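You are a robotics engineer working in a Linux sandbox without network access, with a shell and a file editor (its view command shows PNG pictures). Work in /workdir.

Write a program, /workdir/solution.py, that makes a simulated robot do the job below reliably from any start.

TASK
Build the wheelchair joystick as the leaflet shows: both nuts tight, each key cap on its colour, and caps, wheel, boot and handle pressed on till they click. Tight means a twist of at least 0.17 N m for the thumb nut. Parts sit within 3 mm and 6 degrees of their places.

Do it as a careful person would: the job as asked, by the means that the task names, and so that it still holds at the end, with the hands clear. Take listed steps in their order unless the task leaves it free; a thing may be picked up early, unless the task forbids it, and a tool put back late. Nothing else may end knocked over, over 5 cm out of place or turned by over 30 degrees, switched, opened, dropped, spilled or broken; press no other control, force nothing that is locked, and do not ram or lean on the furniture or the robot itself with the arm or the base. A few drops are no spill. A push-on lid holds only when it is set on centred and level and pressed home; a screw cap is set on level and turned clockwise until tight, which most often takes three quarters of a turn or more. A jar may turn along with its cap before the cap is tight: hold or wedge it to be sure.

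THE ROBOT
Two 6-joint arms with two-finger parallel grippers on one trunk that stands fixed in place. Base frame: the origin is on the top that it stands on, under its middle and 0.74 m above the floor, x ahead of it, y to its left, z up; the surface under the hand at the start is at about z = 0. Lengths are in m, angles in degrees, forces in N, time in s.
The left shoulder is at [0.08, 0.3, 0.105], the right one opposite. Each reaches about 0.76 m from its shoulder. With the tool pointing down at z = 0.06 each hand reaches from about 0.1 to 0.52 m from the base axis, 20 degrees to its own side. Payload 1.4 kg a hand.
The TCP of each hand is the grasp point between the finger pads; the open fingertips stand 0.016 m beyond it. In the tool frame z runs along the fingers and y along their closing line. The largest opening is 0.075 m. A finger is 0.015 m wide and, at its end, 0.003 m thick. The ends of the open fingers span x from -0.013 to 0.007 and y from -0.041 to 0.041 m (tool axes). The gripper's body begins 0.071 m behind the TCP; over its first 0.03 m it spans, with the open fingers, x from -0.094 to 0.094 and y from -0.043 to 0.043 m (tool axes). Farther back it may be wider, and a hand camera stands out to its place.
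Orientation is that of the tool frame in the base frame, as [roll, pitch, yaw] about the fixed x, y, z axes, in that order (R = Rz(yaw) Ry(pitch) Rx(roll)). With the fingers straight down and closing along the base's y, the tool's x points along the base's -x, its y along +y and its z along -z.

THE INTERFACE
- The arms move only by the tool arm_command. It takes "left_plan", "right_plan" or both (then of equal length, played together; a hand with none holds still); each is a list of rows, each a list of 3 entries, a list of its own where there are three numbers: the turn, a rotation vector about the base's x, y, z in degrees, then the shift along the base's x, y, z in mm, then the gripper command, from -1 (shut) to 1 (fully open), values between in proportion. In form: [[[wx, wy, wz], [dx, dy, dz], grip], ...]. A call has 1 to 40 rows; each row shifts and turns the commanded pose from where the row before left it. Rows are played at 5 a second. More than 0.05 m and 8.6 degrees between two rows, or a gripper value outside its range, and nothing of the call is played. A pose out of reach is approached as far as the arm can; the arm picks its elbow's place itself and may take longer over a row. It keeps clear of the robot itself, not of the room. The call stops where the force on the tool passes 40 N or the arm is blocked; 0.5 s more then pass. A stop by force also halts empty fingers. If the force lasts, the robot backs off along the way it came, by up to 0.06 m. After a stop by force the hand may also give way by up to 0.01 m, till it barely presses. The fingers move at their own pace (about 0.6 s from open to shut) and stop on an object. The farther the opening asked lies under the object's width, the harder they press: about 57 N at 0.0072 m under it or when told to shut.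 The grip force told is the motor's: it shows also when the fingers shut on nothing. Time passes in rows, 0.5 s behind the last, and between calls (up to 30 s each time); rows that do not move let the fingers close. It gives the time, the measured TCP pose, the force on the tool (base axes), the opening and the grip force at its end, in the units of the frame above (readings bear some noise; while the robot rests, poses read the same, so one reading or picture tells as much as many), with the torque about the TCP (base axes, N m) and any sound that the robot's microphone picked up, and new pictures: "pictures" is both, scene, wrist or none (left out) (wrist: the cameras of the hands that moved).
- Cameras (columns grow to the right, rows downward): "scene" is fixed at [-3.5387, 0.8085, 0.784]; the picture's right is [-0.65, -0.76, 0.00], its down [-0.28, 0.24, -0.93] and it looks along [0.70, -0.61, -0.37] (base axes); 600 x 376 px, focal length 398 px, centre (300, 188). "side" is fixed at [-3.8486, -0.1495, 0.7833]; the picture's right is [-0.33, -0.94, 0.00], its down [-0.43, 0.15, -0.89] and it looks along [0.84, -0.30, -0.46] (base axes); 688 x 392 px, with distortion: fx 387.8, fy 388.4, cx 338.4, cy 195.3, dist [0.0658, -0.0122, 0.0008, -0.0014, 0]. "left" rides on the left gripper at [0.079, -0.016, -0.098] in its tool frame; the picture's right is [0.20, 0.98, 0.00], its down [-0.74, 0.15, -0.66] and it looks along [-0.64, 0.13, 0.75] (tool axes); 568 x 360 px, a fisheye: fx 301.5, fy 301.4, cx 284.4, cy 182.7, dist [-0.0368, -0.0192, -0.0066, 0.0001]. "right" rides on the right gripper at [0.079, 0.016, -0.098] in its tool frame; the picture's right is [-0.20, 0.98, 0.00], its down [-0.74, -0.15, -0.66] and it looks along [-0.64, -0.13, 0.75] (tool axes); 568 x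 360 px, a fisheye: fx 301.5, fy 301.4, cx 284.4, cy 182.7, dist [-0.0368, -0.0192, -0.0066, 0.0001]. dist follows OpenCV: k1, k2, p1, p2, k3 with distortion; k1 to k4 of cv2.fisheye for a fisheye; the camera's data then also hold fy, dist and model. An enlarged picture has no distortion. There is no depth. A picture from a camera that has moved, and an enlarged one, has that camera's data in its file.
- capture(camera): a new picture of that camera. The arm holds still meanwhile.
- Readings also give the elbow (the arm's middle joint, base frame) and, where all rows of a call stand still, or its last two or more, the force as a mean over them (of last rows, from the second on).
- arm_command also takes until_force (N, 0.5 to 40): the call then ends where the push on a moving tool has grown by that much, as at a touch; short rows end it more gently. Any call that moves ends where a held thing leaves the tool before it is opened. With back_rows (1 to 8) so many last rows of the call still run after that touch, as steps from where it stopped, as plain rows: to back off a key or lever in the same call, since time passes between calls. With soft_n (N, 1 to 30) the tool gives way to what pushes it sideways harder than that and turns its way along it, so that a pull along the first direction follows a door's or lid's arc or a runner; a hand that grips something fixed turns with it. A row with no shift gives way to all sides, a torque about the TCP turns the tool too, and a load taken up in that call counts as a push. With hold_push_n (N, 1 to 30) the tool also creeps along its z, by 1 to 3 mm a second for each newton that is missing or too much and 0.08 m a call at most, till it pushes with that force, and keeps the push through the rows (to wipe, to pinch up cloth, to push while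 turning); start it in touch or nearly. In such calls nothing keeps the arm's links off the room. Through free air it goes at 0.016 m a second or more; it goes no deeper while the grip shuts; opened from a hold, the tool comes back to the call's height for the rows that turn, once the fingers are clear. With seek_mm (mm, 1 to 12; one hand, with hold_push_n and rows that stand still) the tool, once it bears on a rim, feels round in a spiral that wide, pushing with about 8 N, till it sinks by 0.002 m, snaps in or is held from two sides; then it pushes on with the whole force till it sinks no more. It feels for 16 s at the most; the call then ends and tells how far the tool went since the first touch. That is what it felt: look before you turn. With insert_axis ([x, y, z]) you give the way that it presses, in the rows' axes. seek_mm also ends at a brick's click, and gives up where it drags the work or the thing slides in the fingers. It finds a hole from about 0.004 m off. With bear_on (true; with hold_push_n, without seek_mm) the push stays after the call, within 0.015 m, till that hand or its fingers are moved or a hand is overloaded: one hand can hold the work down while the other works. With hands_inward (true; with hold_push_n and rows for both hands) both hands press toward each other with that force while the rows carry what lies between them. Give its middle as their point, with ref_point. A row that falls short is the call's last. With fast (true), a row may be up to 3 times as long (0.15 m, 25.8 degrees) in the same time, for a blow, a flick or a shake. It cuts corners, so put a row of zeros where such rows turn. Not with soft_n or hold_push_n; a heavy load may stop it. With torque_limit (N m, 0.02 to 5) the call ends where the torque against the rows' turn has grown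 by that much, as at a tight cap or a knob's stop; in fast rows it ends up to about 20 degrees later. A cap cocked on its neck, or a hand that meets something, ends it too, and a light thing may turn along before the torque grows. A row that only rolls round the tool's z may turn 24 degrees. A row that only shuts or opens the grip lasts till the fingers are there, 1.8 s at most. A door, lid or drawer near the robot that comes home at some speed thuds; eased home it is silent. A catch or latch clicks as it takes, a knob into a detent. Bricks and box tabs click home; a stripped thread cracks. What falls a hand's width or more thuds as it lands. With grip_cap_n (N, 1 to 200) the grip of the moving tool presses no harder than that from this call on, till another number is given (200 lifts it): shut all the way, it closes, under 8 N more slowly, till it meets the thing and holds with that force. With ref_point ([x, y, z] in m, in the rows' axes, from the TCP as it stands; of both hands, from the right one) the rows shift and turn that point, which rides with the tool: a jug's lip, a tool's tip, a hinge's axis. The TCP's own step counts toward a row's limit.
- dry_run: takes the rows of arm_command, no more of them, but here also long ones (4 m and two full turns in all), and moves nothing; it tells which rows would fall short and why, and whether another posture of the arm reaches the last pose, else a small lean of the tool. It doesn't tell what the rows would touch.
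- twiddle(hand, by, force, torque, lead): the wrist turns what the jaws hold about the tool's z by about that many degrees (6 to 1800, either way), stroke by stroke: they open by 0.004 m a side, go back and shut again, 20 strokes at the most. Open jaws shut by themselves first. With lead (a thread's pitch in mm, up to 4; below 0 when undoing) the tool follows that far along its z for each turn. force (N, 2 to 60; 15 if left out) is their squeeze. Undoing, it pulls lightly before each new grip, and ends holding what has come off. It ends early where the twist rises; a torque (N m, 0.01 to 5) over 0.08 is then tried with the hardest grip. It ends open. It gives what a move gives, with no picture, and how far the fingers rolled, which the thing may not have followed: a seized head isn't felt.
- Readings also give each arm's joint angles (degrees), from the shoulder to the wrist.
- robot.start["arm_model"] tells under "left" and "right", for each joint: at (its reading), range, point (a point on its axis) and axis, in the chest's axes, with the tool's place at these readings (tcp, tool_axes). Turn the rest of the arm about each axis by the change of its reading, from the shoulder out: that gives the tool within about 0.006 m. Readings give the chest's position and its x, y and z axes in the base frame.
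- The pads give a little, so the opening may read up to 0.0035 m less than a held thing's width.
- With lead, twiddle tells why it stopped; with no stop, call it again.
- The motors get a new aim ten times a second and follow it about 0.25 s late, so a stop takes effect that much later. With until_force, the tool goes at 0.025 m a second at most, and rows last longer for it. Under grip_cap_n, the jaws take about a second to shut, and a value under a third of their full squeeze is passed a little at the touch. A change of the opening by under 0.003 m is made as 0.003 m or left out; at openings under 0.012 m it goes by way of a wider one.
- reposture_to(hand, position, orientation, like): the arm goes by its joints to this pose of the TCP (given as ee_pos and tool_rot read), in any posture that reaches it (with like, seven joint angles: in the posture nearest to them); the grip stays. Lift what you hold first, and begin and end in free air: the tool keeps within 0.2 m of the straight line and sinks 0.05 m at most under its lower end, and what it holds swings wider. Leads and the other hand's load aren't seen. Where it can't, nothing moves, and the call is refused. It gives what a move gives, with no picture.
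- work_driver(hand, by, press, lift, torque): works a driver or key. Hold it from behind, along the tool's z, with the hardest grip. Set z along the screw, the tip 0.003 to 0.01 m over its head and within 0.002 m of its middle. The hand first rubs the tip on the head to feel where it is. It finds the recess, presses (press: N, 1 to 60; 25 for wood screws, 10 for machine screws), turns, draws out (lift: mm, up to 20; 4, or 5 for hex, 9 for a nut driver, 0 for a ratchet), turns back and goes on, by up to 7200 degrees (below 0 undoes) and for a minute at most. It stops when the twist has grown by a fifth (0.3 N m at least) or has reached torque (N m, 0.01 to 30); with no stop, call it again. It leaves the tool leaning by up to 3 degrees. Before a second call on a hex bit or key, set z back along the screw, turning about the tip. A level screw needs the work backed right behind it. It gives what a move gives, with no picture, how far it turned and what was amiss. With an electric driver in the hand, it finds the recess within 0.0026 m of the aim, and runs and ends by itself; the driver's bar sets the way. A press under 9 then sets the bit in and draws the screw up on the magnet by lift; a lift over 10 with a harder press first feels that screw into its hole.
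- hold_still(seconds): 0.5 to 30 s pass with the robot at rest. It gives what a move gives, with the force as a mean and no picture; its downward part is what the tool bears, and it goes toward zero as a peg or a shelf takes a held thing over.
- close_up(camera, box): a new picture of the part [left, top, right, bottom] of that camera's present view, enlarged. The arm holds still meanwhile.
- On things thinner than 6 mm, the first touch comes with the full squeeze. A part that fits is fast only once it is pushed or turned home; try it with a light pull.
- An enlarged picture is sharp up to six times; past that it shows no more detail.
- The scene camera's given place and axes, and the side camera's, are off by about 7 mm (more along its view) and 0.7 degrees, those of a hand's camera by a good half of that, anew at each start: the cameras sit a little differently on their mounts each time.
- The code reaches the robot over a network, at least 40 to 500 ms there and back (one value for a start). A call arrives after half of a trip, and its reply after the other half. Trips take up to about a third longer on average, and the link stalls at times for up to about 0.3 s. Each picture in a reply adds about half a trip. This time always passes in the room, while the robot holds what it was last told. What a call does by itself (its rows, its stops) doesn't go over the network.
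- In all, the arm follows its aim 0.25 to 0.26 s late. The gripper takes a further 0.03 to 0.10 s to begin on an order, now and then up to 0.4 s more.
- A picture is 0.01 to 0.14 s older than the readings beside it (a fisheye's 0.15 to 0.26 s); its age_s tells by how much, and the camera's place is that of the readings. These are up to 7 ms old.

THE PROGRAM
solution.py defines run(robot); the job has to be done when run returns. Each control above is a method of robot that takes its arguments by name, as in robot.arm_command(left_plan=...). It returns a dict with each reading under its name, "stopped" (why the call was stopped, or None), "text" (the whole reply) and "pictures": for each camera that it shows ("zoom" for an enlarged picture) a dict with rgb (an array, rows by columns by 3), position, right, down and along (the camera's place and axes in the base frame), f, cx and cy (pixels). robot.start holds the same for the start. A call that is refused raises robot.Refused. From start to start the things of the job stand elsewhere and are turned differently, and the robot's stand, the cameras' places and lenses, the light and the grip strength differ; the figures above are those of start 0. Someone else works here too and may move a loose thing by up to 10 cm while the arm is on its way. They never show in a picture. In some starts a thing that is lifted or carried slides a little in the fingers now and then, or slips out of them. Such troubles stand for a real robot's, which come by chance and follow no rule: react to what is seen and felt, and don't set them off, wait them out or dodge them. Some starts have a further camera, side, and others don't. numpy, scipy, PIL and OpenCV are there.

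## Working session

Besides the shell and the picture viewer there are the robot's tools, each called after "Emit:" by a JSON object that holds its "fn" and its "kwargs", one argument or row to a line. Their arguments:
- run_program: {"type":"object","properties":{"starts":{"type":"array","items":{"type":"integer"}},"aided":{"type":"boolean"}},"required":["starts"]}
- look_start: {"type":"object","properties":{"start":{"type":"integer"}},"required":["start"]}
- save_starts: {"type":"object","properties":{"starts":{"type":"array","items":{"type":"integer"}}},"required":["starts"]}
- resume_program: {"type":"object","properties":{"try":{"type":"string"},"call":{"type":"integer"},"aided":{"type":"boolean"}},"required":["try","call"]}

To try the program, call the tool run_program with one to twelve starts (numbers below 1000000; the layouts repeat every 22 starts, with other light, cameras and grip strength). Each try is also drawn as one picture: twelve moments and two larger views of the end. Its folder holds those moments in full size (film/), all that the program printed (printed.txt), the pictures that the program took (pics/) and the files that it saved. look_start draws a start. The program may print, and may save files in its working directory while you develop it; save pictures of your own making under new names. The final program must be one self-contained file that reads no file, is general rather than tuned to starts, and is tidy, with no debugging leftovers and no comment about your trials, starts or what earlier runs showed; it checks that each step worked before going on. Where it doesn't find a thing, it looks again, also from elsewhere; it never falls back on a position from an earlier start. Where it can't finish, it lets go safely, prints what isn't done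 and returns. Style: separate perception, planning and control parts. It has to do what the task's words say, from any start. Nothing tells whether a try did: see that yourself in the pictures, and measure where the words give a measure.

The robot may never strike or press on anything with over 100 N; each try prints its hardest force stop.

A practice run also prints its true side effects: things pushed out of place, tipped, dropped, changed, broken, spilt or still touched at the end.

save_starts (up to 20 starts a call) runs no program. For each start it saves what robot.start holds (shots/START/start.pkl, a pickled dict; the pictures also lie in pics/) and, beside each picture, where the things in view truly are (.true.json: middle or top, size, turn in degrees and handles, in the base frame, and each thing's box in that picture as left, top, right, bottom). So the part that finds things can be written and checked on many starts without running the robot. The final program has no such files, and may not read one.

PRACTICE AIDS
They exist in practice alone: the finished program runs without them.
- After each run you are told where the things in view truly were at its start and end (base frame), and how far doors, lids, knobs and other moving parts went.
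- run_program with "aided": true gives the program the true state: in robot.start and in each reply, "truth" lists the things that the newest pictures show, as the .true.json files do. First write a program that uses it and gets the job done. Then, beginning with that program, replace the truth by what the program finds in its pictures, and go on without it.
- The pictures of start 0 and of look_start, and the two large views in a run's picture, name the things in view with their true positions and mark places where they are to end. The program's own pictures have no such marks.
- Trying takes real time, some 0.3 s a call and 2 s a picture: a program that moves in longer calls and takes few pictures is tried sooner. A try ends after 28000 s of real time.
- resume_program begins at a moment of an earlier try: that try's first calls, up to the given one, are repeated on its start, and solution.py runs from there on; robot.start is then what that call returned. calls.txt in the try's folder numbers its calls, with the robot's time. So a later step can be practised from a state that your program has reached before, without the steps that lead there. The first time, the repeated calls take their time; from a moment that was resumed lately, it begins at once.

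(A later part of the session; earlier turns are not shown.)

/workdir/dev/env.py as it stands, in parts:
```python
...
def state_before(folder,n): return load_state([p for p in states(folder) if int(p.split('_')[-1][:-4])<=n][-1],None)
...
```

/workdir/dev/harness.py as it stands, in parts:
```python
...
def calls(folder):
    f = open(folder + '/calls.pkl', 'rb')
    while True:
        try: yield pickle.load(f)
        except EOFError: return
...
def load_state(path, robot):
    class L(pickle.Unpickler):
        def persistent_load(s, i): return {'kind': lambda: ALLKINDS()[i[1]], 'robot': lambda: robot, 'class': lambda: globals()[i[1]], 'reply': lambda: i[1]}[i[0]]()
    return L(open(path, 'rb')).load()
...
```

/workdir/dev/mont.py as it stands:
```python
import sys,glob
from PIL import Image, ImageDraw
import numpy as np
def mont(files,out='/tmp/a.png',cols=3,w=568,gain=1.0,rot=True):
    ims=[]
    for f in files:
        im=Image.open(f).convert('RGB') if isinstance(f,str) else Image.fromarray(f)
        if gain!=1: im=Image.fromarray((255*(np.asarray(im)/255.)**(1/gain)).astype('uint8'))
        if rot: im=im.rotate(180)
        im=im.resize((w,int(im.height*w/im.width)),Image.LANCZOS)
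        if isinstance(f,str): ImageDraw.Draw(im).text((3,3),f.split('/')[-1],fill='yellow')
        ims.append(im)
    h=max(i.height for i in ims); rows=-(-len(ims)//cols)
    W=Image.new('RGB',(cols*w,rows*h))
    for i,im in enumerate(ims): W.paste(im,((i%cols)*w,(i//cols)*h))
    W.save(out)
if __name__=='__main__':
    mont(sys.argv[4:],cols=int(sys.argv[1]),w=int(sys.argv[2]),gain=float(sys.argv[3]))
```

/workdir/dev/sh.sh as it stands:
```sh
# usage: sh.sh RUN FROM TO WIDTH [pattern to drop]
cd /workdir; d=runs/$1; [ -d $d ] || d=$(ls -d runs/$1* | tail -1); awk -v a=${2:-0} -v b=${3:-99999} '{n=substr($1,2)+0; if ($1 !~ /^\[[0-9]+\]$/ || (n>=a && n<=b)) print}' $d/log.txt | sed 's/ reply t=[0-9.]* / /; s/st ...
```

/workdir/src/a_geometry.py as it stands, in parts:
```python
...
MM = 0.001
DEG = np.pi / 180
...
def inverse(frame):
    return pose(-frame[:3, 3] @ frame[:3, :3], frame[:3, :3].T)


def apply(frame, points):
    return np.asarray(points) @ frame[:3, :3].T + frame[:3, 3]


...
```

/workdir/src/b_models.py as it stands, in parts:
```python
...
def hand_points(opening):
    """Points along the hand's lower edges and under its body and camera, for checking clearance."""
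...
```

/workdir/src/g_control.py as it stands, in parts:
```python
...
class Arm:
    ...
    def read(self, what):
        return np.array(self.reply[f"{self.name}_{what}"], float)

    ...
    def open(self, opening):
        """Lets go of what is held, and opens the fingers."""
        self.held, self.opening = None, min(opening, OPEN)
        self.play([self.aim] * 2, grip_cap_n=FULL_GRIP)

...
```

```bash
cd /workdir; sh dev/sh.sh 034_start5 514 575 170 "candidate|dry|right z" | head -50; cat > /tmp/t.py <<'E'
exec(open('/workdir/dev/env.py').read())
d='/workdir/runs/034_start5'
job=state_before(d,600)
arm=job.right
for n,(name,k,r) in enumerate(calls(d)):
    if n in (510,511,512,513,539,540,541,542,569,570,571) and name=='arm_command':
        arm.reply=r; T=arm.tool
        print(n,T[:3,3]/MM,'F',arm.read('force'),arm.read('wrist_torque'))
        for t in r['truth']:
            c=np.array(t['centre']); 
            if np.linalg.norm(c-T[:3,3])<0.2 and 'ball' not in t['name']:
                top=np.array([c[0],c[1],t['foot_top_z'][1]]); print('    ',t['name'],top/MM,apply(inverse(T),top)/MM)
        pts=apply(T,hand_points(0.044)); i=np.argsort(pts[:,2]); j=[q for q in i if hand_points(0.044)[q,2]<-0.06][:2]; print('  low',pts[j]/MM,hand_points(0.044)[j]/MM)
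    if n>575: break
E
python3 /tmp/t.py
```

```text
[514] TRUTH speed wheel [243. -339. 8.] yaw -26.000 tilt 0 moved [-1. 0. 0.]
[532] review lying handle [0.1 0.11 0.36 0.94 -1.54 -3.56] 0.864 0.815
[532] review speed wheel [-0. -0.11 10.26 -0.49 -0.37 -0.9 ] 0.613 0.524
[532] review green cap [-0.06 -0.03 14. -0.03 0.17 -0.95] 1.000 1.000
[532] review yellow cap [0.04 -0.01 13.82 0.8 0.64 -1.35] 0.977 0.964
[532] review red cap [-0.03 -0.04 14.84 -0.01 -0.04 -1.16] 0.950 0.891
[532] STEP thumb nut
[534] TAKE thumb nut [134.35 -316.02 0.02] right 345 -42 43.500
[537] look thumb nut [0.01 0.01 -4. -0.22 0.16 -0.03] 0.782 0.653 66.525 z -0.013
[540] miss [-1.7 0.31 -4.18] 1.724
[541] miss [-1.63 0.19 -3.4 ] 1.641
[542] miss [-0.33 0.11 -3.24] 0.348
[542] SETBACK something keeps the fingers from the thumb nut
[561] review lying handle [0.15 0.14 -0.81 0.52 -1.29 -3.07] 0.974 0.957
[561] review speed wheel [-0.01 0.03 -16.19 -0.65 0.03 -0.72] 0.705 0.690
[561] review green cap [-0.08 -0.03 11.55 -0.18 -0.04 -0.67] 1.000 0.999
[561] review yellow cap [0.01 -0.01 9.54 0.37 0.48 -0.83] 0.952 0.929
[561] review red cap [0.02 -0.03 14.69 -0.18 -0.06 -1.3 ] 0.956 0.918
[561] STEP thumb nut
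[562] TAKE thumb nut [134.13 -315.86 -0.01] right 345 -42 43.500
[565] look thumb nut [-0. -0. 2.02 0.31 -0.06 0.01] 0.789 0.661 66.597 z 0.001
[568] miss [-2.39 0.63 -4.52] 2.475
[569] miss [-2.52 0.96 -3.79] 2.695
[570] miss [-0.56 0.53 -2.85] 0.770
[571] TRUTH thumb nut [145. -311. 7.] yaw 178.000 tilt 0 moved [0. -1. 0.]
[571] TRUTH speed wheel [240. -343. 8.] yaw -24.000 tilt 0 moved [-3. -4. 0.]
[572] in hand thumb nut firm [0. 0.01 0.01 0.87 0.02 0.76] 0.861 slid [0. 0.01 0.01 0.87 0.02 0.76] 0.861
[573] TRUTH thumb nut [150. -312. 20.] yaw 178.000 tilt 1 moved [5. -1. 13.]
[573] PUT thumb nut [348.48 -382.89 0. ] 74.000
[575] TRUTH thumb nut [366. -372. 29.] yaw -103.000 tilt 0 moved [216. -60. 9.]
510 [ 143.19 -318.59   26.66] F [ 0.2  0.1 -0.3] [0.02 0.01 0.02]
     thumb nut [ 223. -195.   57.] [ -7.49 142.5  -46.93]
     thumb nut [ 145. -310.   13.] [-8.46  8.68 10.81]
     key cap [ 297. -296.   12.] [-113.11   69.64  -82.09]
     speed wheel [ 244. -339.   17.] [-82.28  12.21 -61.27]
  low [[ 240.55 -391.56   13.95]
 [ 245.82 -375.61   14.01]] [[-94.  -38.8 -68. ]
 [-94.  -22.  -68. ]]
511 [ 142.32 -318.07   23.83] F [ 1.8 -1.3  2.9] [-0.02 -0.42 -0.1 ]
     thumb nut [ 223. -195.   57.] [ -6.74 142.22 -49.85]
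     thumb nut [ 145. -310.   13.] [-7.26  8.47  8.08]
     key cap [ 297. -296.   12.] [-112.47   69.19  -84.35]
     speed wheel [ 244. -339.   17.] [-81.47  11.82 -63.61]
  low [[ 239.87 -390.9    11.74]
 [ 245.11 -374.94   11.8 ]] [[-94.  -38.8 -68. ]
 [-94.  -22.  -68. ]]
512 [ 142.23 -318.17   23.43] F [ 1.9 -2.6  7.9] [-0.08 -0.88 -0.17]
     thumb nut [ 223. -195.   57.] [ -6.52 142.34 -50.18]
     thumb nut [ 145. -310.   13.] [-7.03  8.58  7.74]
     key cap [ 297. -296.   12.] [-112.25   69.31  -84.68]
     speed wheel [ 244. -339.   17.] [-81.24  11.94 -63.95]
  low [[ 239.78 -390.99   11.34]
 [ 245.02 -375.03   11.4 ]] [[-94.  -38.8 -68. ]
 [-94.  -22.  -68. ]]
513 [ 142.03 -318.54   23.23] F [ 5.9 -1.7 11.3] [-0.28 -1.2   0.  ]
     thumb nut [ 223. -195.   57.] [ -6.46 142.85 -50.12]
     thumb nut [ 145. -310.   13.] [-6.96  8.99  7.56]
     key cap [ 297. -296.   12.] [-112.18   69.88  -84.76]
     speed wheel [ 244. -339.   17.] [-81.17  12.47 -64.13]
  low [[ 239.49 -391.47   11.08]
 [ 244.75 -375.51   11.16]] [[-94.  -38.8 -68. ]
 [-94.  -22.  -68. ]]
539 [ 142.54 -319.08   26.99] F [ 0.3 -0.2  0.8] [-0.02  0.02  0.01]
     thumb nut [ 223. -195.   57.] [ -0.65 145.29 -40.76]
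     thumb nut [ 145. -310.   13.] [-8.52  9.32 11.16]
     key cap [ 297. -296.   12.] [-109.92   79.57  -78.75]
     speed wheel [ 243. -339.   17.] [-81.41  19.4  -59.88]
  low [[ 234.77 -398.48   14.54]
 [ 241.1  -382.91   14.56]] [[-94.  -38.8 -68. ]
 [-94.  -22.  -68. ]]
540 [ 142.01 -318.75   24.07] F [ 2.7 -0.8  5.5] [-0.09 -0.77 -0.18]
     thumb nut [ 223. -195.   57.] [  0.45 145.32 -42.91]
     thumb nut [ 145. -310.   13.] [-7.05  9.18  8.61]
     key cap [ 297. -296.   12.] [-108.65   79.42  -81.07]
     speed wheel [ 243. -339.   17.] [-79.98  19.27 -62.39]
  low [[ 234.25 -398.1    11.48]
 [ 240.59 -382.54   11.57]] [[-94.  -38.8 -68. ]
 [-94.  -22.  -68. ]]
541 [ 141.87 -318.62   23.35] F [ 3.4 -0.9 10.9] [-0.56 -0.98  0.2 ]
     thumb nut [ 223. -195.   57.] [  0.6  145.33 -43.32]
     thumb nut [ 145. -310.   13.] [-6.65  9.1   8.01]
     key cap [ 297. -296.   12.] [-108.71   79.51  -81.03]
     speed wheel [ 243. -339.   17.] [-79.94  19.32 -62.59]
  low [[ 234.09 -398.1    11.32]
 [ 240.44 -382.55   11.42]] [[-94.  -38.8 -68. ]
 [-94.  -22.  -68. ]]
542 [ 140.63 -318.52   23.15] F [ 4.2 -1.7 11.9] [-0.51 -1.41 -0.03]
     thumb nut [ 223. -195.   57.] [ -0.22 145.58 -44.67]
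     thumb nut [ 145. -310.   13.] [-7.45  9.49  7.02]
     key cap [ 297. -296.   12.] [-109.3    79.5   -82.56]
     speed wheel [ 243. -339.   17.] [-80.51  19.41 -63.86]
  low [[ 233.03 -397.73   10.77]
 [ 239.34 -382.16   10.86]] [[-94.  -38.8 -68. ]
 [-94.  -22.  -68. ]]
569 [ 143.21 -319.22   23.71] F [ 4.4 -2.2  8.3] [-0.29 -1.01 -0.02]
     thumb nut [ 223. -195.   57.] [ -2.36 144.21 -45.85]
     thumb nut [ 145. -310.   13.] [-6.09  9.22  8.99]
     key cap [ 297. -296.   12.] [-109.68   74.46  -82.18]
     speed wheel [ 243. -339.   17.] [-79.35  15.59 -62.09]
  low [[ 238.32 -395.15   11.34]
 [ 244.08 -379.37   11.43]] [[-94.  -38.8 -68. ]
 [-94.  -22.  -68. ]]
570 [ 141.23 -318.78   22.79] F [ 5.6 -2.  13.2] [-0.49 -1.43 -0.06]
     thumb nut [ 223. -195.   57.] [ -3.32 144.48 -47.88]
     thumb nut [ 145. -310.   13.] [-6.96  9.49  6.98]
     key cap [ 297. -296.   12.] [-110.71   74.74  -84.01]
     speed wheel [ 243. -339.   17.] [-80.35  15.86 -63.97]
  low [[ 236.36 -394.73   10.62]
 [ 242.12 -378.94   10.71]] [[-94.  -38.8 -68. ]
 [-94.  -22.  -68. ]]
571 [ 140.85 -319.53   21.86] F [ 2.5 -2.2 14.1] [-0.42 -1.37 -0.15]
     thumb nut [ 223. -195.   57.] [ -3.44 145.25 -48.79]
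     thumb nut [ 145. -311.   14.] [-5.95  9.39  5.29]
     key cap [ 297. -296.   12.] [-111.12   75.34  -83.72]
     speed wheel [ 240. -343.   17.] [-79.37  11.74 -62.98]
  low [[ 236.22 -395.36   10.89]
 [ 241.95 -379.57   10.97]] [[-94.  -38.8 -68. ]
 [-94.  -22.  -68. ]]
```

```bash
cd /workdir; cat dev/st_j4.py; python3 dev/st_j4.py 034 | tail -50; python3 - <<'E'
exec(open('/workdir/dev/env.py').read())
job=load_state('/workdir/runs/034_start3/state_136.pkl',None); l=job.right.linkage
print(l.limits/DEG,l.crank/DEG,l.upper,l.fore,l.drop)
E
```

```text
exec(open('/workdir/dev/env.py').read())
import re
for d in sorted(glob.glob('/workdir/runs/'+sys.argv[1]+'_*'),key=lambda d:int(d.split('start')[1])):
    job=load_state(states(d)[0],None); lag={}
    for l in open(d+'/log.txt'):
        if m:=re.search(r'\[(\d+)\] (\w+) reply.* lag=\[(.*?)\]',l): lag[int(m[1])]=(m[2],np.array(m[3].split(),float)*U)
    rows={'left':[],'right':[]}
    for n,(name,k,r) in enumerate(calls(d)):
        if n in lag and name=='arm_command':
            h,g=lag[n]; arm=getattr(job,h); told=toolpose(r,h); aim=nudge(told,-g)
            a,b=arm.linkage.angles(aim),arm.linkage.angles(told)
            if a is not None and b is not None and abs(g[5])<9*MM or True:
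                if a is not None and b is not None: rows[h].append(np.r_[n,a/DEG,(b-a)/DEG])
    for h in rows:
        R=np.array(rows[h]); hi=R[R[:,4]>79]
        print(d[-7:],h,'off',(getattr(job,h).calibration.values[:6]/DEG).round(1),'maxJ4 got %.1f'%(R[:,4]+R[:,10]).max(),' '.join(f'({r[3]:.0f},{r[4]:.0f},{r[10]:+.0f})' for r in hi[np.argsort(hi[:,10])][:6]), '| stretched',' '.join(f'({r[3]:.0f},{r[4]:.0f},{r[10]:+.0f})' for r in hi[np.argsort(hi[:,3])][:4]))
_start0 left off [-0.9 -0.3 -0.1 -0.2 -1.4 -1.2] maxJ4 got 84.7 (104,85,-0) (104,85,-0) (114,80,-0) (114,80,+0) (104,85,+0) (114,80,+0) | stretched (76,79,+1) (104,85,+0) (104,85,-0) (104,85,-0)
_start0 right off [-1.7  0.5 -0.3  2.7  1.7  1.3] maxJ4 got 84.6 (74,83,-1) (74,83,-1) (104,82,-1) (104,82,-1) (104,83,-1) (62,81,-0) | stretched (43,82,+0) (43,81,+0) (44,79,-0) (44,80,+1)
_start1 left off [-0.5  0.1 -0.5  0.3 -1.7 -0.7] maxJ4 got 84.7 (104,85,-0) (105,84,-0) (114,80,-0) (114,80,-0) (115,80,-0) (104,85,-0) | stretched (104,85,-0) (104,85,-0) (105,84,-0) (114,80,-0)
_start1 right off [-0.3  0.7 -0.2  2.2 -2.1 -1.3] maxJ4 got 85.9 (41,83,-2) (62,87,-1) (104,82,-1) (104,83,-1) (42,81,-0) (104,85,-0) | stretched (41,83,-2) (42,81,-0) (44,80,+0) (51,79,+0)
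_start2 left off [-1.7 -0.3 -1.1  1.9  1.1 -1.8] maxJ4 got 84.8 (104,85,-0) (105,83,-0) (114,79,-0) (114,79,+0) (104,85,+0) (125,80,+0) | stretched (104,85,-0) (104,85,+0) (105,83,-0) (114,79,+0)
_start2 right off [-1.6  0.6 -0.6  5.1  1.2 -0.2] maxJ4 got 84.8 (34,87,-12) (35,84,-8) (40,87,-8) (39,84,-7) (32,83,-7) (50,87,-6) | stretched (32,83,-7) (33,82,-6) (34,87,-12) (35,84,-8)
_start3 left off [ 1.5  0.3 -1.   2.6 -2.2  2.1] maxJ4 got 84.8 (104,85,-0) (105,82,+0) (104,85,+0) | stretched (104,85,-0) (104,85,+0) (105,82,+0)
_start3 right off [ 0.7  0.4 -0.8 -0.2  1.1  0.4] maxJ4 got 85.6 (114,80,-0) (77,79,-0) (104,85,-0) (105,86,-0) (104,85,-0) (105,85,-0) | stretched (77,79,-0) (77,79,-0) (104,85,+0) (104,85,-0)
_start5 left off [-0.4  0.3 -0.7 -0.4 -2.9 -2.8] maxJ4 got 84.8 (105,85,-0) (115,81,+0) (115,81,+0) (104,85,+0) (115,80,+0) (104,85,+0) | stretched (104,85,+0) (104,85,+0) (105,85,-0) (115,80,+0)
_start5 right off [-0.8  0.3 -0.4  2.4 -1.4 -1.3] maxJ4 got 84.9 (104,83,-1) (104,82,-1) (104,82,-1) (84,80,-1) (104,83,-1) (90,80,-1) | stretched (45,79,+1) (80,83,-1) (81,81,-1) (81,81,-1)
_start8 left off [ 3.5  0.1  0.1  3.7 -4.4 -3.3] maxJ4 got 84.8 (104,85,+0) (104,85,+0) | stretched (104,85,+0) (104,85,+0)
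_start8 right off [ 2.6  0.8 -1.1 -1.5 -0.4  3.4] maxJ4 got 87.5 (72,86,-1) (74,84,-1) (74,84,-1) (78,88,-1) (77,88,-1) (72,86,-1) | stretched (71,88,-1) (72,86,-1) (72,86,-1) (72,86,-1)
_start9 left off [-0.4  0.4 -0.  -0.3  2.   4.5] maxJ4 got 84.9 (105,85,-0) (115,80,-0) (114,80,-0) (104,85,-0) (115,80,+0) (125,80,+0) | stretched (104,85,+0) (104,85,-0) (105,85,-0) (114,80,-0)
_start9 right off [-0.1  0.5 -1.   1.1 -0.4 -0.4] maxJ4 got 84.8 (105,83,-2) (105,84,-2) (76,82,-2) (76,82,-2) (73,85,-2) (73,85,-2) | stretched (44,81,-0) (45,81,+0) (47,79,+1) (48,82,-0)
start10 left off [ 1.8 -0.   0.1  1.6  0.9  2.5] maxJ4 got 85.0 (104,84,-0) (104,85,-0) (104,85,-0) (124,85,+0) | stretched (104,84,-0) (104,85,-0) (104,85,-0) (124,85,+0)
start10 right off [ 1.6  0.2 -0.2 -2.9  0.9  0.6] maxJ4 got 86.9 (71,80,-2) (75,87,-0) (104,85,-0) (104,85,-0) (104,85,-0) (115,83,-0) | stretched (46,84,+0) (48,83,+0) (49,81,+0) (51,79,+1)
start11 left off [-1.   0.3 -0.5  0.9  1.4 -0.1] maxJ4 got 84.5 (114,80,-0) (104,85,-0) (104,85,-0) (115,79,-0) (105,84,-0) (115,79,+0) | stretched (104,85,-0) (104,85,-0) (105,84,-0) (114,80,-0)
start11 right off [-1.1  0.3 -0.5  2.4  2.   0.2] maxJ4 got 84.7 (82,82,-1) (78,81,-1) (78,81,-1) (44,80,-1) (75,83,-0) (105,83,-0) | stretched (44,80,-1) (75,83,-0) (78,81,-1) (78,81,-1)
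start12 left off [-1.9  0.7 -0.9 -1.1  0.8  1.7] maxJ4 got 85.3 (124,84,-0) (97,81,-0) (104,85,-0) (98,80,-0) (116,81,-0) (77,80,+0) | stretched (50,82,+1) (53,79,+1) (77,80,+0) (77,80,+1)
start12 right off [-0.7  0.6 -0.5  3.6 -3.5 -0.8] maxJ4 got 85.0 (38,83,-3) (42,79,-1) (77,81,-1) (77,81,-1) (98,80,-0) (104,85,-0) | stretched (38,83,-3) (42,79,-1) (74,82,-0) (77,81,-1)
start14 left off [-1.3  0.4 -0.4  1.3  0.4  0.3] maxJ4 got 84.8 (105,83,-1) (61,84,-0) (104,85,-0) (104,85,+0) | stretched (61,84,-0) (104,85,-0) (104,85,+0) (105,83,-1)
start14 right off [-0.5  0.9 -0.7  4.8 -2.  -2.7] maxJ4 got 84.9 (81,80,-1) (81,80,-1) (105,80,-0) (82,80,-0) (104,85,-0) (104,80,-0) | stretched (81,80,-1) (81,80,-1) (82,80,-0) (104,80,-0)
start18 left off [-0.7  0.3 -0.6 -4.5 -1.3 -1.5] maxJ4 got 84.8 (54,82,-1) (53,82,-0) (116,84,-0) (104,85,-0) (116,84,-0) (104,85,-0) | stretched (53,82,-0) (54,82,-1) (76,84,+0) (76,83,+0)
start18 right off [-0.9  0.4 -0.6 -2.2 -0.4 -3.6] maxJ4 got 87.3 (43,85,-2) (48,82,-2) (48,82,-2) (50,79,-2) (49,80,-1) (48,83,-1) | stretched (34,82,+1) (36,80,+0) (43,85,-2) (48,83,-1)
[[-148.  173.]
 [ -88.  118.]
 [   2.  175.]
 [ -88.   88.]
 [ -88.   88.]
 [-118.  118.]] 13.757317417309242 0.26403859566358856 0.2522624823472567 0.07398674584757006
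```

```bash
cd /workdir; sh dev/sh.sh 034_start9 730 935 150 "candidate|dry|miss|review|TRUTH (stick|circuit|joystick c|thumb|key|speed|rubber)" | awk '/right z/{sub(/lag=\[[^]]*\]/,""); sub(/Tz=\[[^]]*\]/,"")}1' | head -190
```

```text
[730] right z=22.4  F=[-0.6 0.3 0.6]  w=54 gf=0.0 
[731] right z=59.3  F=[0.1 0.6 -0.7]  w=54 gf=0.1 
[732] look lying handle [0.02 0.01 0.3 -1.01 -1.78 0.05] 0.882 0.704 118.323 z 0.048
[733] TAKE lying handle [352.21 -364.44 0.05] right 0 -33 54.000
[735] right z=64.8  F=[0.1 -0.3 -0.2]  w=54 gf=0.0 
[736] look lying handle [-0.08 -0.02 0.05 0.35 1.57 -0.03] 0.991 0.987 150.240 z 0.022
[737] right z=56.2  F=[-0.4 -0.3 0.8]  w=54 gf=0.1 
[738] right z=34.5  F=[0.4 0.5 0.3]  w=54 gf=0.0 
[739] right z=23.9  F=[-0.6 1.2 0. ]  w=54 gf=0.0 
[740] right z=23.5  F=[-0.1 0.6 0.4]  w=30 gf=54.1 
[741] in hand lying handle firm [0.2 -0.02 -0.31 2.75 -0.11 1.76] 0.642 slid [0.2 -0.02 -0.31 2.75 -0.11 1.76] 0.642
[742] right z=47.9  F=[-0.6 -0.1 -0.6]  w=30 gf=54.4 
[742] PUT handle [353.54 -362.17 0. ] -12.000
[744] right z=82.4  F=[0.1 1.4 0.9]  w=30 gf=53.8 
[745] right z=69.9  F=[-0.1 0.4 1. ]  w=30 gf=53.7 
[746] in hand handle firm [0.03 8.99 -0.2 -3.66 0.7 0.34] 0.324 slid [0.07 3.11 -0.15 -5.86 0.72 2.93] 0.343
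[747] right z=52.7  F=[-1.9 -1. -0.5]  w=30 gf=54.4 
[748] right z=46.3  F=[0.4 -0.3 0.9]  w=30 gf=53.7 
[748] down -0.366
[749] right z=45.9  F=[0. 0.4 1.3]  w=54 gf=0.1 
[750] right z=82.9  F=[-0.1 0.7 -0.7]  w=54 gf=0.1 
[751] look handle [0. -0.01 0.87 -18.23 5.37 -0.02] 0.109 0.111 18.215 z -0.018
[751] SETBACK the handle is not where it was
[752] right z=143.7  F=[-0.2 0.8 -0.6]  w=54 gf=0.1 
[754] right z=133.0  F=[-0.4 -1.3 1.1]  w=75 gf=0.1 
[757] right z=218.1  F=[0.2 1. 1.1]  w=75 gf=0.1 
[760] right z=138.1  F=[0. 0.4 0.1]  w=75 gf=0.0 
[763] right z=133.1  F=[0.4 0.2 0.8]  w=75 gf=0.0 
[766] right z=218.5  F=[0.2 -0.3 0.8]  w=75 gf=0.1 
[769] right z=138.1  F=[-0.5 0.8 -1.2]  w=75 gf=0.0 
[770] FOUND lying handle [367.88 -364.97 -0.54] 173.969
[770] STEP handle
[771] TAKE lying handle [367.88 -364.97 -0.54] right 180 0 54.000
[773] right z=63.5  F=[0.1 -0.2 -0.2]  w=54 gf=0.0 
[774] look lying handle [0. 0.1 1.36 -0.1 0.92 0.39] 0.990 0.989 134.230 z -0.143
[775] right z=56.7  F=[0.7 -0.3 0.5]  w=54 gf=0.0 
[776] right z=30.7  F=[0.4 -0.5 0.5]  w=54 gf=0.1 
[777] right z=24.4  F=[0. -0.6 0.3]  w=54 gf=0.0 
[778] right z=23.5  F=[1.6 -0.8 0.6]  w=30 gf=54.3 
[779] in hand lying handle firm [-0. -0.4 -0.1 -1.98 0.03 -0.07] 0.851 slid [-0. -0.4 -0.1 -1.98 0.03 -0.07] 0.851
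[780] right z=47.9  F=[0.3 -0.6 0.1]  w=30 gf=54.0 
[780] PUT lying handle [353.54 -362.17 0. ] 108.000
[782] right z=49.0  F=[0.5 -0.5 0.5]  w=30 gf=54.6 
[783] in hand lying handle firm [0.02 0.23 -0.13 1.15 0.26 -1.06] 0.869 slid [0.02 0.23 -0.13 1.15 0.26 -1.06] 0.869
[784] right z=30.6  F=[0.3 0.8 0.4]  w=30 gf=53.9 
[785] right z=23.3  F=[0.3 -1.1 3. ]  w=30 gf=53.9 
[785] down -0.157
[786] right z=21.3  F=[-0.2 0.1 0.3]  w=54 gf=0.1 
[787] right z=58.3  F=[-0.3 0.5 -0.5]  w=54 gf=0.0 
[788] look lying handle [0.03 0.01 0.61 -1.59 -1.21 0.07] 0.902 0.743 122.885 z 0.066
[789] TAKE lying handle [351.94 -364.04 0.07] right 0 -33 54.000
[791] right z=63.6  F=[-0.2 -1. 0.7]  w=54 gf=0.0 
[792] look lying handle [-0.09 -0.02 0.13 0.87 1.65 -0.07] 0.973 0.963 148.956 z -0.008
[793] right z=56.9  F=[-0.6 0. -0.7]  w=54 gf=0.1 
[794] right z=33.7  F=[0.2 0.8 1.4]  w=54 gf=0.0 
[795] right z=24.7  F=[-0.5 0.2 0.3]  w=54 gf=0.1 
[796] right z=23.6  F=[1. 0.4 -0.1]  w=30 gf=54.0 
[797] in hand lying handle firm [0.03 -0.05 -0.05 2.59 -0.05 1.67] 0.618 slid [0.03 -0.05 -0.05 2.59 -0.05 1.67] 0.618
[798] right z=49.0  F=[-0.3 0.6 -0.5]  w=30 gf=53.4 
[798] PUT handle [353.54 -362.17 0. ] -12.000
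[800] right z=109.1  F=[-0.5 0.5 -0.7]  w=0 gf=38.8 stop=stopped in row 7 (right hand): 
[800] SETBACK the handle slipped out of the fingers
[801] right z=109.1  F=[0.2 0.7 -0.4]  w=10 gf=0.0 
[802] right z=148.1  F=[0.5 -0.4 -0.2]  w=10 gf=0.0 
[804] right z=135.8  F=[0. 0.1 1.1]  w=75 gf=0.1 
[807] right z=221.1  F=[0.9 0. 0.5]  w=75 gf=0.0 
[810] right z=142.2  F=[0.1 -0.2 0.9]  w=75 gf=0.2 
[813] right z=136.7  F=[0. 0.6 0.2]  w=75 gf=0.1 
[816] right z=220.3  F=[0.5 -1.1 0.5]  w=75 gf=0.2 
[819] right z=141.2  F=[-0.7 0.3 0.8]  w=75 gf=0.1 
[820] FOUND lying handle [418.13 -384.71 -0.2 ] 147.438
[820] STEP handle
[821] TAKE lying handle [418.13 -384.71 -0.2 ] right 180 0 54.000
[823] right z=67.3  F=[0.2 0.1 1.1]  w=54 gf=0.1 
[824] look lying handle [0.04 0.08 0.35 -0.53 0.55 0.03] 0.932 0.810 127.545 z -0.173
[825] right z=56.7  F=[0.2 -0.3 0.2]  w=54 gf=0.1 
[826] right z=31.0  F=[0.7 0. 0.3]  w=54 gf=0.1 
[827] right z=23.6  F=[0.2 -0.2 1.2]  w=54 gf=0.1 
[828] right z=22.8  F=[1.5 -0.1 0.7]  w=30 gf=53.9 
[829] in hand lying handle firm [-0.01 -0.04 -0.58 -1.01 0.2 -0.02] 0.708 slid [-0.01 -0.04 -0.58 -1.01 0.2 -0.02] 0.708
[830] right z=45.8  F=[-1. 0.3 -0.2]  w=30 gf=54.6 
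[830] PUT lying handle [353.54 -362.17 0. ] 108.000
[832] right z=56.6  F=[1.6 -0.1 6.4]  w=30 gf=53.9 
[833] in hand lying handle firm [0.04 -3.73 0.12 0.8 0.3 6.68] 0.155 slid [-0.04 9.59 -0.06 1.14 -0.31 16.6 ] 0.455
[834] right z=54.8  F=[-1.2 -1.4 20.1]  w=30 gf=53.7 
[835] right z=55.6  F=[0.6 -0.7 0.7]  w=30 gf=53.6 stop=stopped in row 11 (right hand): the fo
[835] SETBACK the hand was stopped
[836] right z=105.8  F=[0.1 -0.3 -1.6]  w=30 gf=53.8 {'stops so far': '1, the hardest at 40
[838] right z=127.4  F=[0.7 -1. 0.4]  w=30 gf=54.2 {'stops so far': '1, the hardest at 40 N'
[841] right z=212.7  F=[0. 0.4 0. ]  w=30 gf=53.6 {'stops so far': '1, the hardest at 40
[844] right z=133.5  F=[0.1 0.3 0.9]  w=30 gf=54.1 {'stops so far': '1, the hardest at 40 N
[847] right z=126.3  F=[-0.9 1.2 -0.2]  w=30 gf=53.6 {'stops so far': '1, the hardest at 40 N
[850] right z=211.4  F=[0.1 -0.6 -0.5]  w=30 gf=53.9 {'stops so far': '1, the hardest at 40 N
[853] right z=133.3  F=[0. 0. -0.2]  w=30 gf=54.6 {'stops so far': '1, the hardest at 40 N'
[854] PUT lying handle [348.48 -382.49 0. ] 164.000
[856] right z=54.5  F=[2.8 -0.3 10.5]  w=30 gf=53.6 {'stops so far': '1, the hardest at 40
[857] in hand lying handle firm [-0. -3.35 0.03 1.44 -0.02 2.38] 0.081 slid [0.01 -4.6 0.07 -3.12 0.05 -1.46] 0.000
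[858] right z=52.5  F=[-1.7 0.7 21.2]  w=30 gf=54.4 {'stops so far': '1, the hardest at 4
[859] right z=28.1  F=[-1.2 0.2 27.1]  w=30 gf=54.6 {'stops so far': '1, the hardest at 40 N
[859] down 4.308
[860] right z=18.9  F=[-2.3 -0.3 5.5]  w=45 gf=0.1 stop=stopped in row 1 (right hand): the
[861] right z=55.3  F=[-0.1 0.6 0.4]  w=54 gf=0.1 {'stops so far': '2, the hardest at 40 N'}
[862] look lying handle [0.02 -0.02 4.63 2.43 -4.13 0.04] 0.970 0.949 134.667 z 0.036
[862] STEP handle
[863] TAKE lying handle [327.78 -383.04 0.04] right 180 0 54.000
[865] right z=64.0  F=[0. 0.2 0.4]  w=54 gf=0.1 {'stops so far': '2, the hardest at 40 N'}
[866] look lying handle [-0.01 0.11 -0.42 0.12 -1.38 -0.2 ] 0.985 0.965 136.175 z -0.166
[867] right z=56.5  F=[0.2 0.6 0.3]  w=54 gf=0.0 {'stops so far': '2, the hardest at 40 N'}
[868] right z=29.7  F=[-0.4 0.4 -0.4]  w=54 gf=0.0 {'stops so far': '2, the hardest at 40 N'}
[869] right z=26.4  F=[-0.9 -0.1 -0.7]  w=54 gf=0.0 {'stops so far': '2, the hardest at 40 N'}
[870] right z=23.4  F=[0.2 -0.2 0.2]  w=54 gf=0.0 {'stops so far': '2, the hardest at 40 N'}
[871] right z=22.8  F=[-0.2 -1. 2. ]  w=30 gf=54.0 {'stops so far': '2, the hardest at 40 N'
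[872] in hand lying handle firm [0. -0.12 -0.42 -2.59 0.22 -0.05] 0.775 slid [0. -0.12 -0.42 -2.59 0.22 -0.05] 0.775
[873] right z=47.4  F=[0.2 0. -1.1]  w=30 gf=53.9 {'stops so far': '2, the hardest at 40 N'}
[873] PUT lying handle [348.48 -382.49 0. ] 104.000
[875] right z=47.7  F=[-0.7 1.3 0.3]  w=30 gf=54.1 {'stops so far': '2, the hardest at 40 N'}
[876] in hand lying handle firm [-0.01 -0.12 -0.59 0.97 0.3 -1.1 ] 0.846 slid [0.03 0.1 -0.54 1.19 0.34 -1.3 ] 0.873
[877] right z=29.9  F=[0.1 -0.4 -0.6]  w=30 gf=53.9 {'stops so far': '2, the hardest at 40 N'}
[878] right z=22.4  F=[0.5 0.5 3.8]  w=30 gf=53.8 {'stops so far': '2, the hardest at 40 N'}
[878] down -0.075
[879] right z=19.9  F=[-0.3 0. 0.8]  w=54 gf=0.0 {'stops so far': '2, the hardest at 40 N'}
[880] right z=56.4  F=[0.4 0.5 -0.8]  w=54 gf=0.1 {'stops so far': '2, the hardest at 40 N'
[881] look lying handle [0.01 0. 0.94 -1.38 -1.35 0.06] 0.883 0.698 119.303 z 0.059
[882] TAKE lying handle [346.71 -384.29 0.06] right 0 -33 54.000
[884] right z=65.0  F=[0.5 0.1 0.2]  w=54 gf=0.1 {'stops so far': '2, the hardest at 40 N'}
[885] look lying handle [-0.09 -0.02 -0.11 0.4 1.01 -0.07] 0.987 0.982 151.870 z -0.012
[886] right z=56.5  F=[0.3 0. 0.1]  w=54 gf=0.1 {'stops so far': '2, the hardest at 40 N'}
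[887] right z=31.9  F=[-0.7 0.7 0.2]  w=54 gf=0.1 {'stops so far': '2, the hardest at 40 N'}
[888] right z=24.6  F=[-0.6 -0.4 1. ]  w=54 gf=0.0 {'stops so far': '2, the hardest at 40 N'}
[889] right z=24.1  F=[0.3 0.1 -0.6]  w=54 gf=0.0 {'stops so far': '2, the hardest at 40 N'}
[890] right z=24.1  F=[-0.4 0.1 0.3]  w=30 gf=53.5 {'stops so far': '2, the hardest at 40 N'}
[891] in hand lying handle firm [0.35 0.01 -0.52 1.92 -0.19 1.24] 0.669 slid [0.35 0.01 -0.52 1.92 -0.19 1.24] 0.669
[892] right z=49.3  F=[0.5 -0.1 -2.1]  w=30 gf=54.4 {'stops so far': '2, the hardest at 40 N'}
[892] PUT handle [348.48 -382.49 0. ] -16.000
[894] right z=82.1  F=[0.4 -0.1 0.7]  w=30 gf=54.2 {'stops so far': '2, the hardest at 40 N'}
[895] right z=69.0  F=[0.1 0.5 0.4]  w=30 gf=54.6 {'stops so far': '2, the hardest at 40 N'}
[896] in hand handle firm [0.12 2.15 -0.16 0.96 0.06 -1.62] 0.784 slid [0.11 8.37 0.04 3.13 0.17 -4.33] 0.809
[897] right z=51.0  F=[-1.1 -0.2 -0.2]  w=30 gf=54.4 {'stops so far': '2, the hardest at 40 N
[898] right z=45.9  F=[0.9 0. 2. ]  w=30 gf=53.5 {'stops so far': '2, the hardest at 40 N'}
[898] down 0.931
[899] right z=45.9  F=[-0.5 0.2 -0.2]  w=54 gf=0.1 {'stops so far': '2, the hardest at 40 N'}
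[900] right z=82.1  F=[-0.2 -0.5 -0.9]  w=54 gf=0.0 {'stops so far': '2, the hardest at 40 N'}
[901] look handle [0.02 0.03 -2.64 -0.3 -1.37 0.28] 0.972 0.963 160.121 z 0.277
[902] TAKE handle [351. -384.04 0.28] right 0 0 54.000
[904] right z=83.7  F=[0. -0.4 0.5]  w=54 gf=0.0 {'stops so far': '2, the hardest at 40 N'}
[905] look handle [0.04 0.24 0.06 -0.52 1.19 -0.29] 0.970 0.947 115.829 z -0.014
[906] right z=72.6  F=[1.2 -0.2 0.5]  w=54 gf=0.1 {'stops so far': '2, the hardest at 40 N'}
[907] right z=43.5  F=[0.4 -1.3 0.5]  w=54 gf=0.0 {'stops so far': '2, the hardest at 40 N'}
[908] right z=35.8  F=[0. 0.8 0.6]  w=54 gf=0.0 {'stops so far': '2, the hardest at 40 N'}
[909] right z=35.7  F=[1.2 0.2 0.5]  w=30 gf=53.6 {'stops so far': '2, the hardest at 40 N'}
[910] in hand handle firm [0.03 0.37 -0.02 -0.66 0.21 -0.05] 0.811 slid [0.03 0.37 -0.02 -0.66 0.21 -0.05] 0.811
[911] right z=59.4  F=[-0.8 -0.2 -1.3]  w=30 gf=53.8 {'stops so far': '2, the hardest at 40 N
[913] right z=128.8  F=[0.9 -1. -0.1]  w=30 gf=53.6 {'stops so far': '2, the hardest at 40 N
[914] in hand handle firm [-0.02 -0.08 -0.02 0.47 0.15 -0.62] 0.831 slid [-0.02 0.02 -0.03 0.34 0.1 -0.42] 0.844
[915] look cover [-0.13 -0.1 -0. 0.62 -0.12 -0.18] 0.992 0.977 321.156 z 34.185
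[916] spigot [-0.93 -0.07 0. ] 0.696 0.479 36.406
[917] right z=130.0  F=[0.6 0.4 0.3]  w=30 gf=54.2 {'stops so far': '2, the hardest at 40 N'}
[918] right z=129.8  F=[1.1 0. 0.3]  w=30 gf=53.8 {'stops so far': '2, the hardest at 40 N'}
[919] in hand handle firm [-0.03 -0.09 -0.01 0. -0.11 0.43] 0.947 slid [-0.03 -0.09 -0.01 0. -0.11 0.43] 0.947
[919] look cover [0.15 0.08 0.01 -0.27 0.48 -0. ] 0.902 0.868 353.634 z 34.180
[920] right z=127.2  F=[0.6 -1. 0.3]  w=30 gf=54.2 {'stops so far': '2, the hardest at 40 N'
[921] right z=129.6  F=[-0.5 0.6 -1.2]  w=30 gf=54.2 {'stops so far': '2, the hardest at 40 N
[922] right z=125.0  F=[1.1 -0.8 2.3]  w=30 gf=53.7 {'stops so far': '2, the hardest at 40 N'}
[922] sunk to 15.433 of 12.567
[923] right z=124.5  F=[1.8 -0.8 7.6]  w=30 gf=53.8 {'stops so far': '2, the hardest at 40 N'}
[924] right z=125.0  F=[-0.7 1. 1. ]  w=30 gf=54.1 {'stops so far': '2, the hardest at 40 N'}
[924] felt 4 15.435
[925] right z=127.0  F=[-1.1 0.5 -0.4]  w=30 gf=53.7 {'stops so far': '2, the hardest at 40 N
[926] right z=128.2  F=[-0.9 1.1 -0.9]  w=30 gf=54.1 {'stops so far': '2, the hardest at 40 N'
[927] right z=128.3  F=[-0.2 -0.3 -0.2]  w=30 gf=53.7 {'stops so far': '2, the hardest at 4
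[928] right z=127.8  F=[1.1 -0.6 -0.4]  w=30 gf=53.9 {'stops so far': '2, the hardest at 40 N'
[929] right z=123.5  F=[0.8 0.1 1. ]  w=30 gf=53.6 {'stops so far': '2, the hardest at 40 N
[929] sunk to 13.872 of 12.567
[930] right z=115.6  F=[-0.2 -0.4 0.6]  w=30 gf=53.9 {'stops so far': '2, the hardest at 40
[930] sunk to 5.977 of 6.533
[931] right z=110.7  F=[2.2 -1.9 0.9]  w=30 gf=53.8 {'stops so far': '2, the hardest at 40 N
[931] sunk to 1.075 of 0.500
[932] right z=110.0  F=[2.4 -1.7 6.3]  w=30 gf=53.4 {'stops so far': '2, the hardest at 40 N'
[933] right z=110.5  F=[-0.4 0.2 1.4]  w=30 gf=54.0 {'stops so far': '2, the hardest at 40 N'}
[933] felt 4 0.878
[934] right z=110.5  F=[0.3 -0.9 0.9]  w=30 gf=54.1 {'stops so far': '2, the hardest at 40 
[935] right z=108.7  F=[0.9 -3.4 15. ]  w=30 gf=54.1 {'stops so far': '2, the hardest at 4
```

```bash
cd /workdir; grep -E "TRUTH (joystick handle|handle|stick handle|.*andle)" runs/034_start9/log.txt | awk '{n=substr($1,2)+0; if(n>=738 && n<=900) print}' | cut -c1-130 | head -60; ls runs/034_start9/ov_{746,833,857,896,741}_*; python3 dev/mont.py 3 400 1.0 runs/034_start9/ov_{741,746,833,857,896,914}_*
```

```text
[740]       TRUTH stick handle [ 355. -366.   15.] yaw -44.000 tilt 79 moved [-1. -2.  1.]
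[742]       TRUTH stick handle [ 349. -356.   25.] yaw -61.000 tilt 52 moved [-6. 10. 10.]
[744]       TRUTH stick handle [ 367. -366.   63.] yaw 175.000 tilt 28 moved [ 18. -10.  38.]
[745]       TRUTH stick handle [ 367. -367.   50.] yaw 175.000 tilt 28 moved [  0.  -1. -13.]
[747]       TRUTH stick handle [ 368. -365.   33.] yaw 175.000 tilt 28 moved [  1.   2. -17.]
[748]       TRUTH stick handle [ 369. -365.   27.] yaw 175.000 tilt 28 moved [ 1.  0. -6.]
[749]       TRUTH stick handle [ 371. -365.   14.] yaw 175.000 tilt 79 moved [  2.   0. -13.]
[778]       TRUTH stick handle [ 372. -365.   14.] yaw -175.000 tilt 79 moved [1. 0. 0.]
[780]       TRUTH stick handle [ 371. -365.   38.] yaw -176.000 tilt 79 moved [-1.  0. 24.]
[782]       TRUTH stick handle [ 355. -363.   40.] yaw 120.000 tilt 79 moved [-16.   2.   2.]
[784]       TRUTH stick handle [ 356. -364.   21.] yaw 119.000 tilt 79 moved [  1.  -1. -19.]
[785]       TRUTH stick handle [ 356. -364.   14.] yaw 118.000 tilt 79 moved [ 0.  0. -7.]
[786]       TRUTH stick handle [ 355. -364.   14.] yaw 93.000 tilt 79 moved [-1.  0.  0.]
[787]       TRUTH stick handle [ 356. -364.   14.] yaw 109.000 tilt 79 moved [1. 0. 0.]
[796]       TRUTH stick handle [ 355. -365.   15.] yaw 137.000 tilt 79 moved [-1. -1.  1.]
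[798]       TRUTH stick handle [ 352. -360.   40.] yaw 139.000 tilt 79 moved [-3.  5. 25.]
[800]       TRUTH stick handle [ 423. -383.   14.] yaw 179.000 tilt 80 moved [ 71. -23. -26.]
[801]       TRUTH stick handle [ 422. -384.   14.] yaw 148.000 tilt 79 moved [-1. -1.  0.]
[828]       TRUTH stick handle [ 422. -385.   14.] yaw 158.000 tilt 79 moved [ 0. -1.  0.]
[830]       TRUTH stick handle [ 421. -385.   37.] yaw 159.000 tilt 79 moved [-1.  0. 23.]
[832]       TRUTH stick handle [ 355. -356.   27.] yaw 115.000 tilt 22 moved [-66.  29. -10.]
[834]       TRUTH stick handle [ 354. -355.   27.] yaw 114.000 tilt 22 moved [-1.  1.  0.]
[835]       TRUTH stick handle [ 350. -352.   27.] yaw 114.000 tilt 28 moved [-4.  3.  0.]
[836]       TRUTH stick handle [ 352. -354.   77.] yaw 114.000 tilt 28 moved [ 2. -2. 50.]
[838]       TRUTH stick handle [ 356. -257.   99.] yaw 115.000 tilt 32 moved [ 4. 97. 22.]
[841]       TRUTH stick handle [ 245. -311.  190.] yaw 176.000 tilt 56 moved [-111.  -54.   91.]
[844]       TRUTH stick handle [ 244. -307.  105.] yaw 153.000 tilt 34 moved [ -1.   4. -85.]
[847]       TRUTH stick handle [ 318. -435.   98.] yaw -116.000 tilt 33 moved [  74. -128.   -7.]
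[850]       TRUTH stick handle [ 237. -355.  189.] yaw -172.000 tilt 57 moved [-81.  80.  91.]
[853]       TRUTH stick handle [ 236. -359.  105.] yaw -153.000 tilt 34 moved [ -1.  -4. -84.]
[856]       TRUTH stick handle [ 349. -385.   27.] yaw 173.000 tilt 30 moved [113. -26. -78.]
[858]       TRUTH stick handle [ 348. -385.   26.] yaw 173.000 tilt 33 moved [-1.  0. -1.]
[859]       TRUTH stick handle [ 330. -380.   15.] yaw -112.000 tilt 88 moved [-18.   5. -11.]
[860]       TRUTH stick handle [ 331. -386.   14.] yaw 143.000 tilt 80 moved [ 1. -6. -1.]
[861]       TRUTH stick handle [ 332. -385.   14.] yaw 169.000 tilt 79 moved [1. 1. 0.]
[871]       TRUTH stick handle [ 332. -386.   14.] yaw -180.000 tilt 79 moved [ 0. -1.  0.]
[873]       TRUTH stick handle [ 332. -385.   39.] yaw 179.000 tilt 79 moved [ 0.  1. 25.]
[875]       TRUTH stick handle [ 357. -380.   40.] yaw 114.000 tilt 80 moved [25.  5.  1.]
[877]       TRUTH stick handle [ 351. -383.   22.] yaw 116.000 tilt 79 moved [ -6.  -3. -18.]
[878]       TRUTH stick handle [ 351. -384.   14.] yaw 116.000 tilt 79 moved [ 0. -1. -8.]
[879]       TRUTH stick handle [ 351. -384.   14.] yaw 112.000 tilt 79 moved [0. 0. 0.]
[880]       TRUTH stick handle [ 350. -384.   14.] yaw 105.000 tilt 79 moved [-1.  0.  0.]
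[890]       TRUTH stick handle [ 349. -385.   15.] yaw 110.000 tilt 79 moved [-1. -1.  1.]
[892]       TRUTH stick handle [ 346. -380.   40.] yaw 112.000 tilt 79 moved [-3.  5. 25.]
[894]       TRUTH stick handle [ 354. -380.   62.] yaw -15.000 tilt 2 moved [ 8.  0. 22.]
[895]       TRUTH stick handle [ 355. -380.   48.] yaw -15.000 tilt 2 moved [  1.   0. -14.]
[897]       TRUTH stick handle [ 351. -382.   31.] yaw -16.000 tilt 2 moved [ -4.  -2. -17.]
[898]       TRUTH stick handle [ 354. -384.   26.] yaw -16.000 tilt 3 moved [ 3. -2. -5.]
[899]       TRUTH stick handle [ 355. -384.   25.] yaw -16.000 tilt 0 moved [ 1.  0. -1.]
runs/034_start9/ov_741_144.jpg
runs/034_start9/ov_746_145.jpg
runs/034_start9/ov_833_155.jpg
runs/034_start9/ov_857_156.jpg
runs/034_start9/ov_896_164.jpg
```

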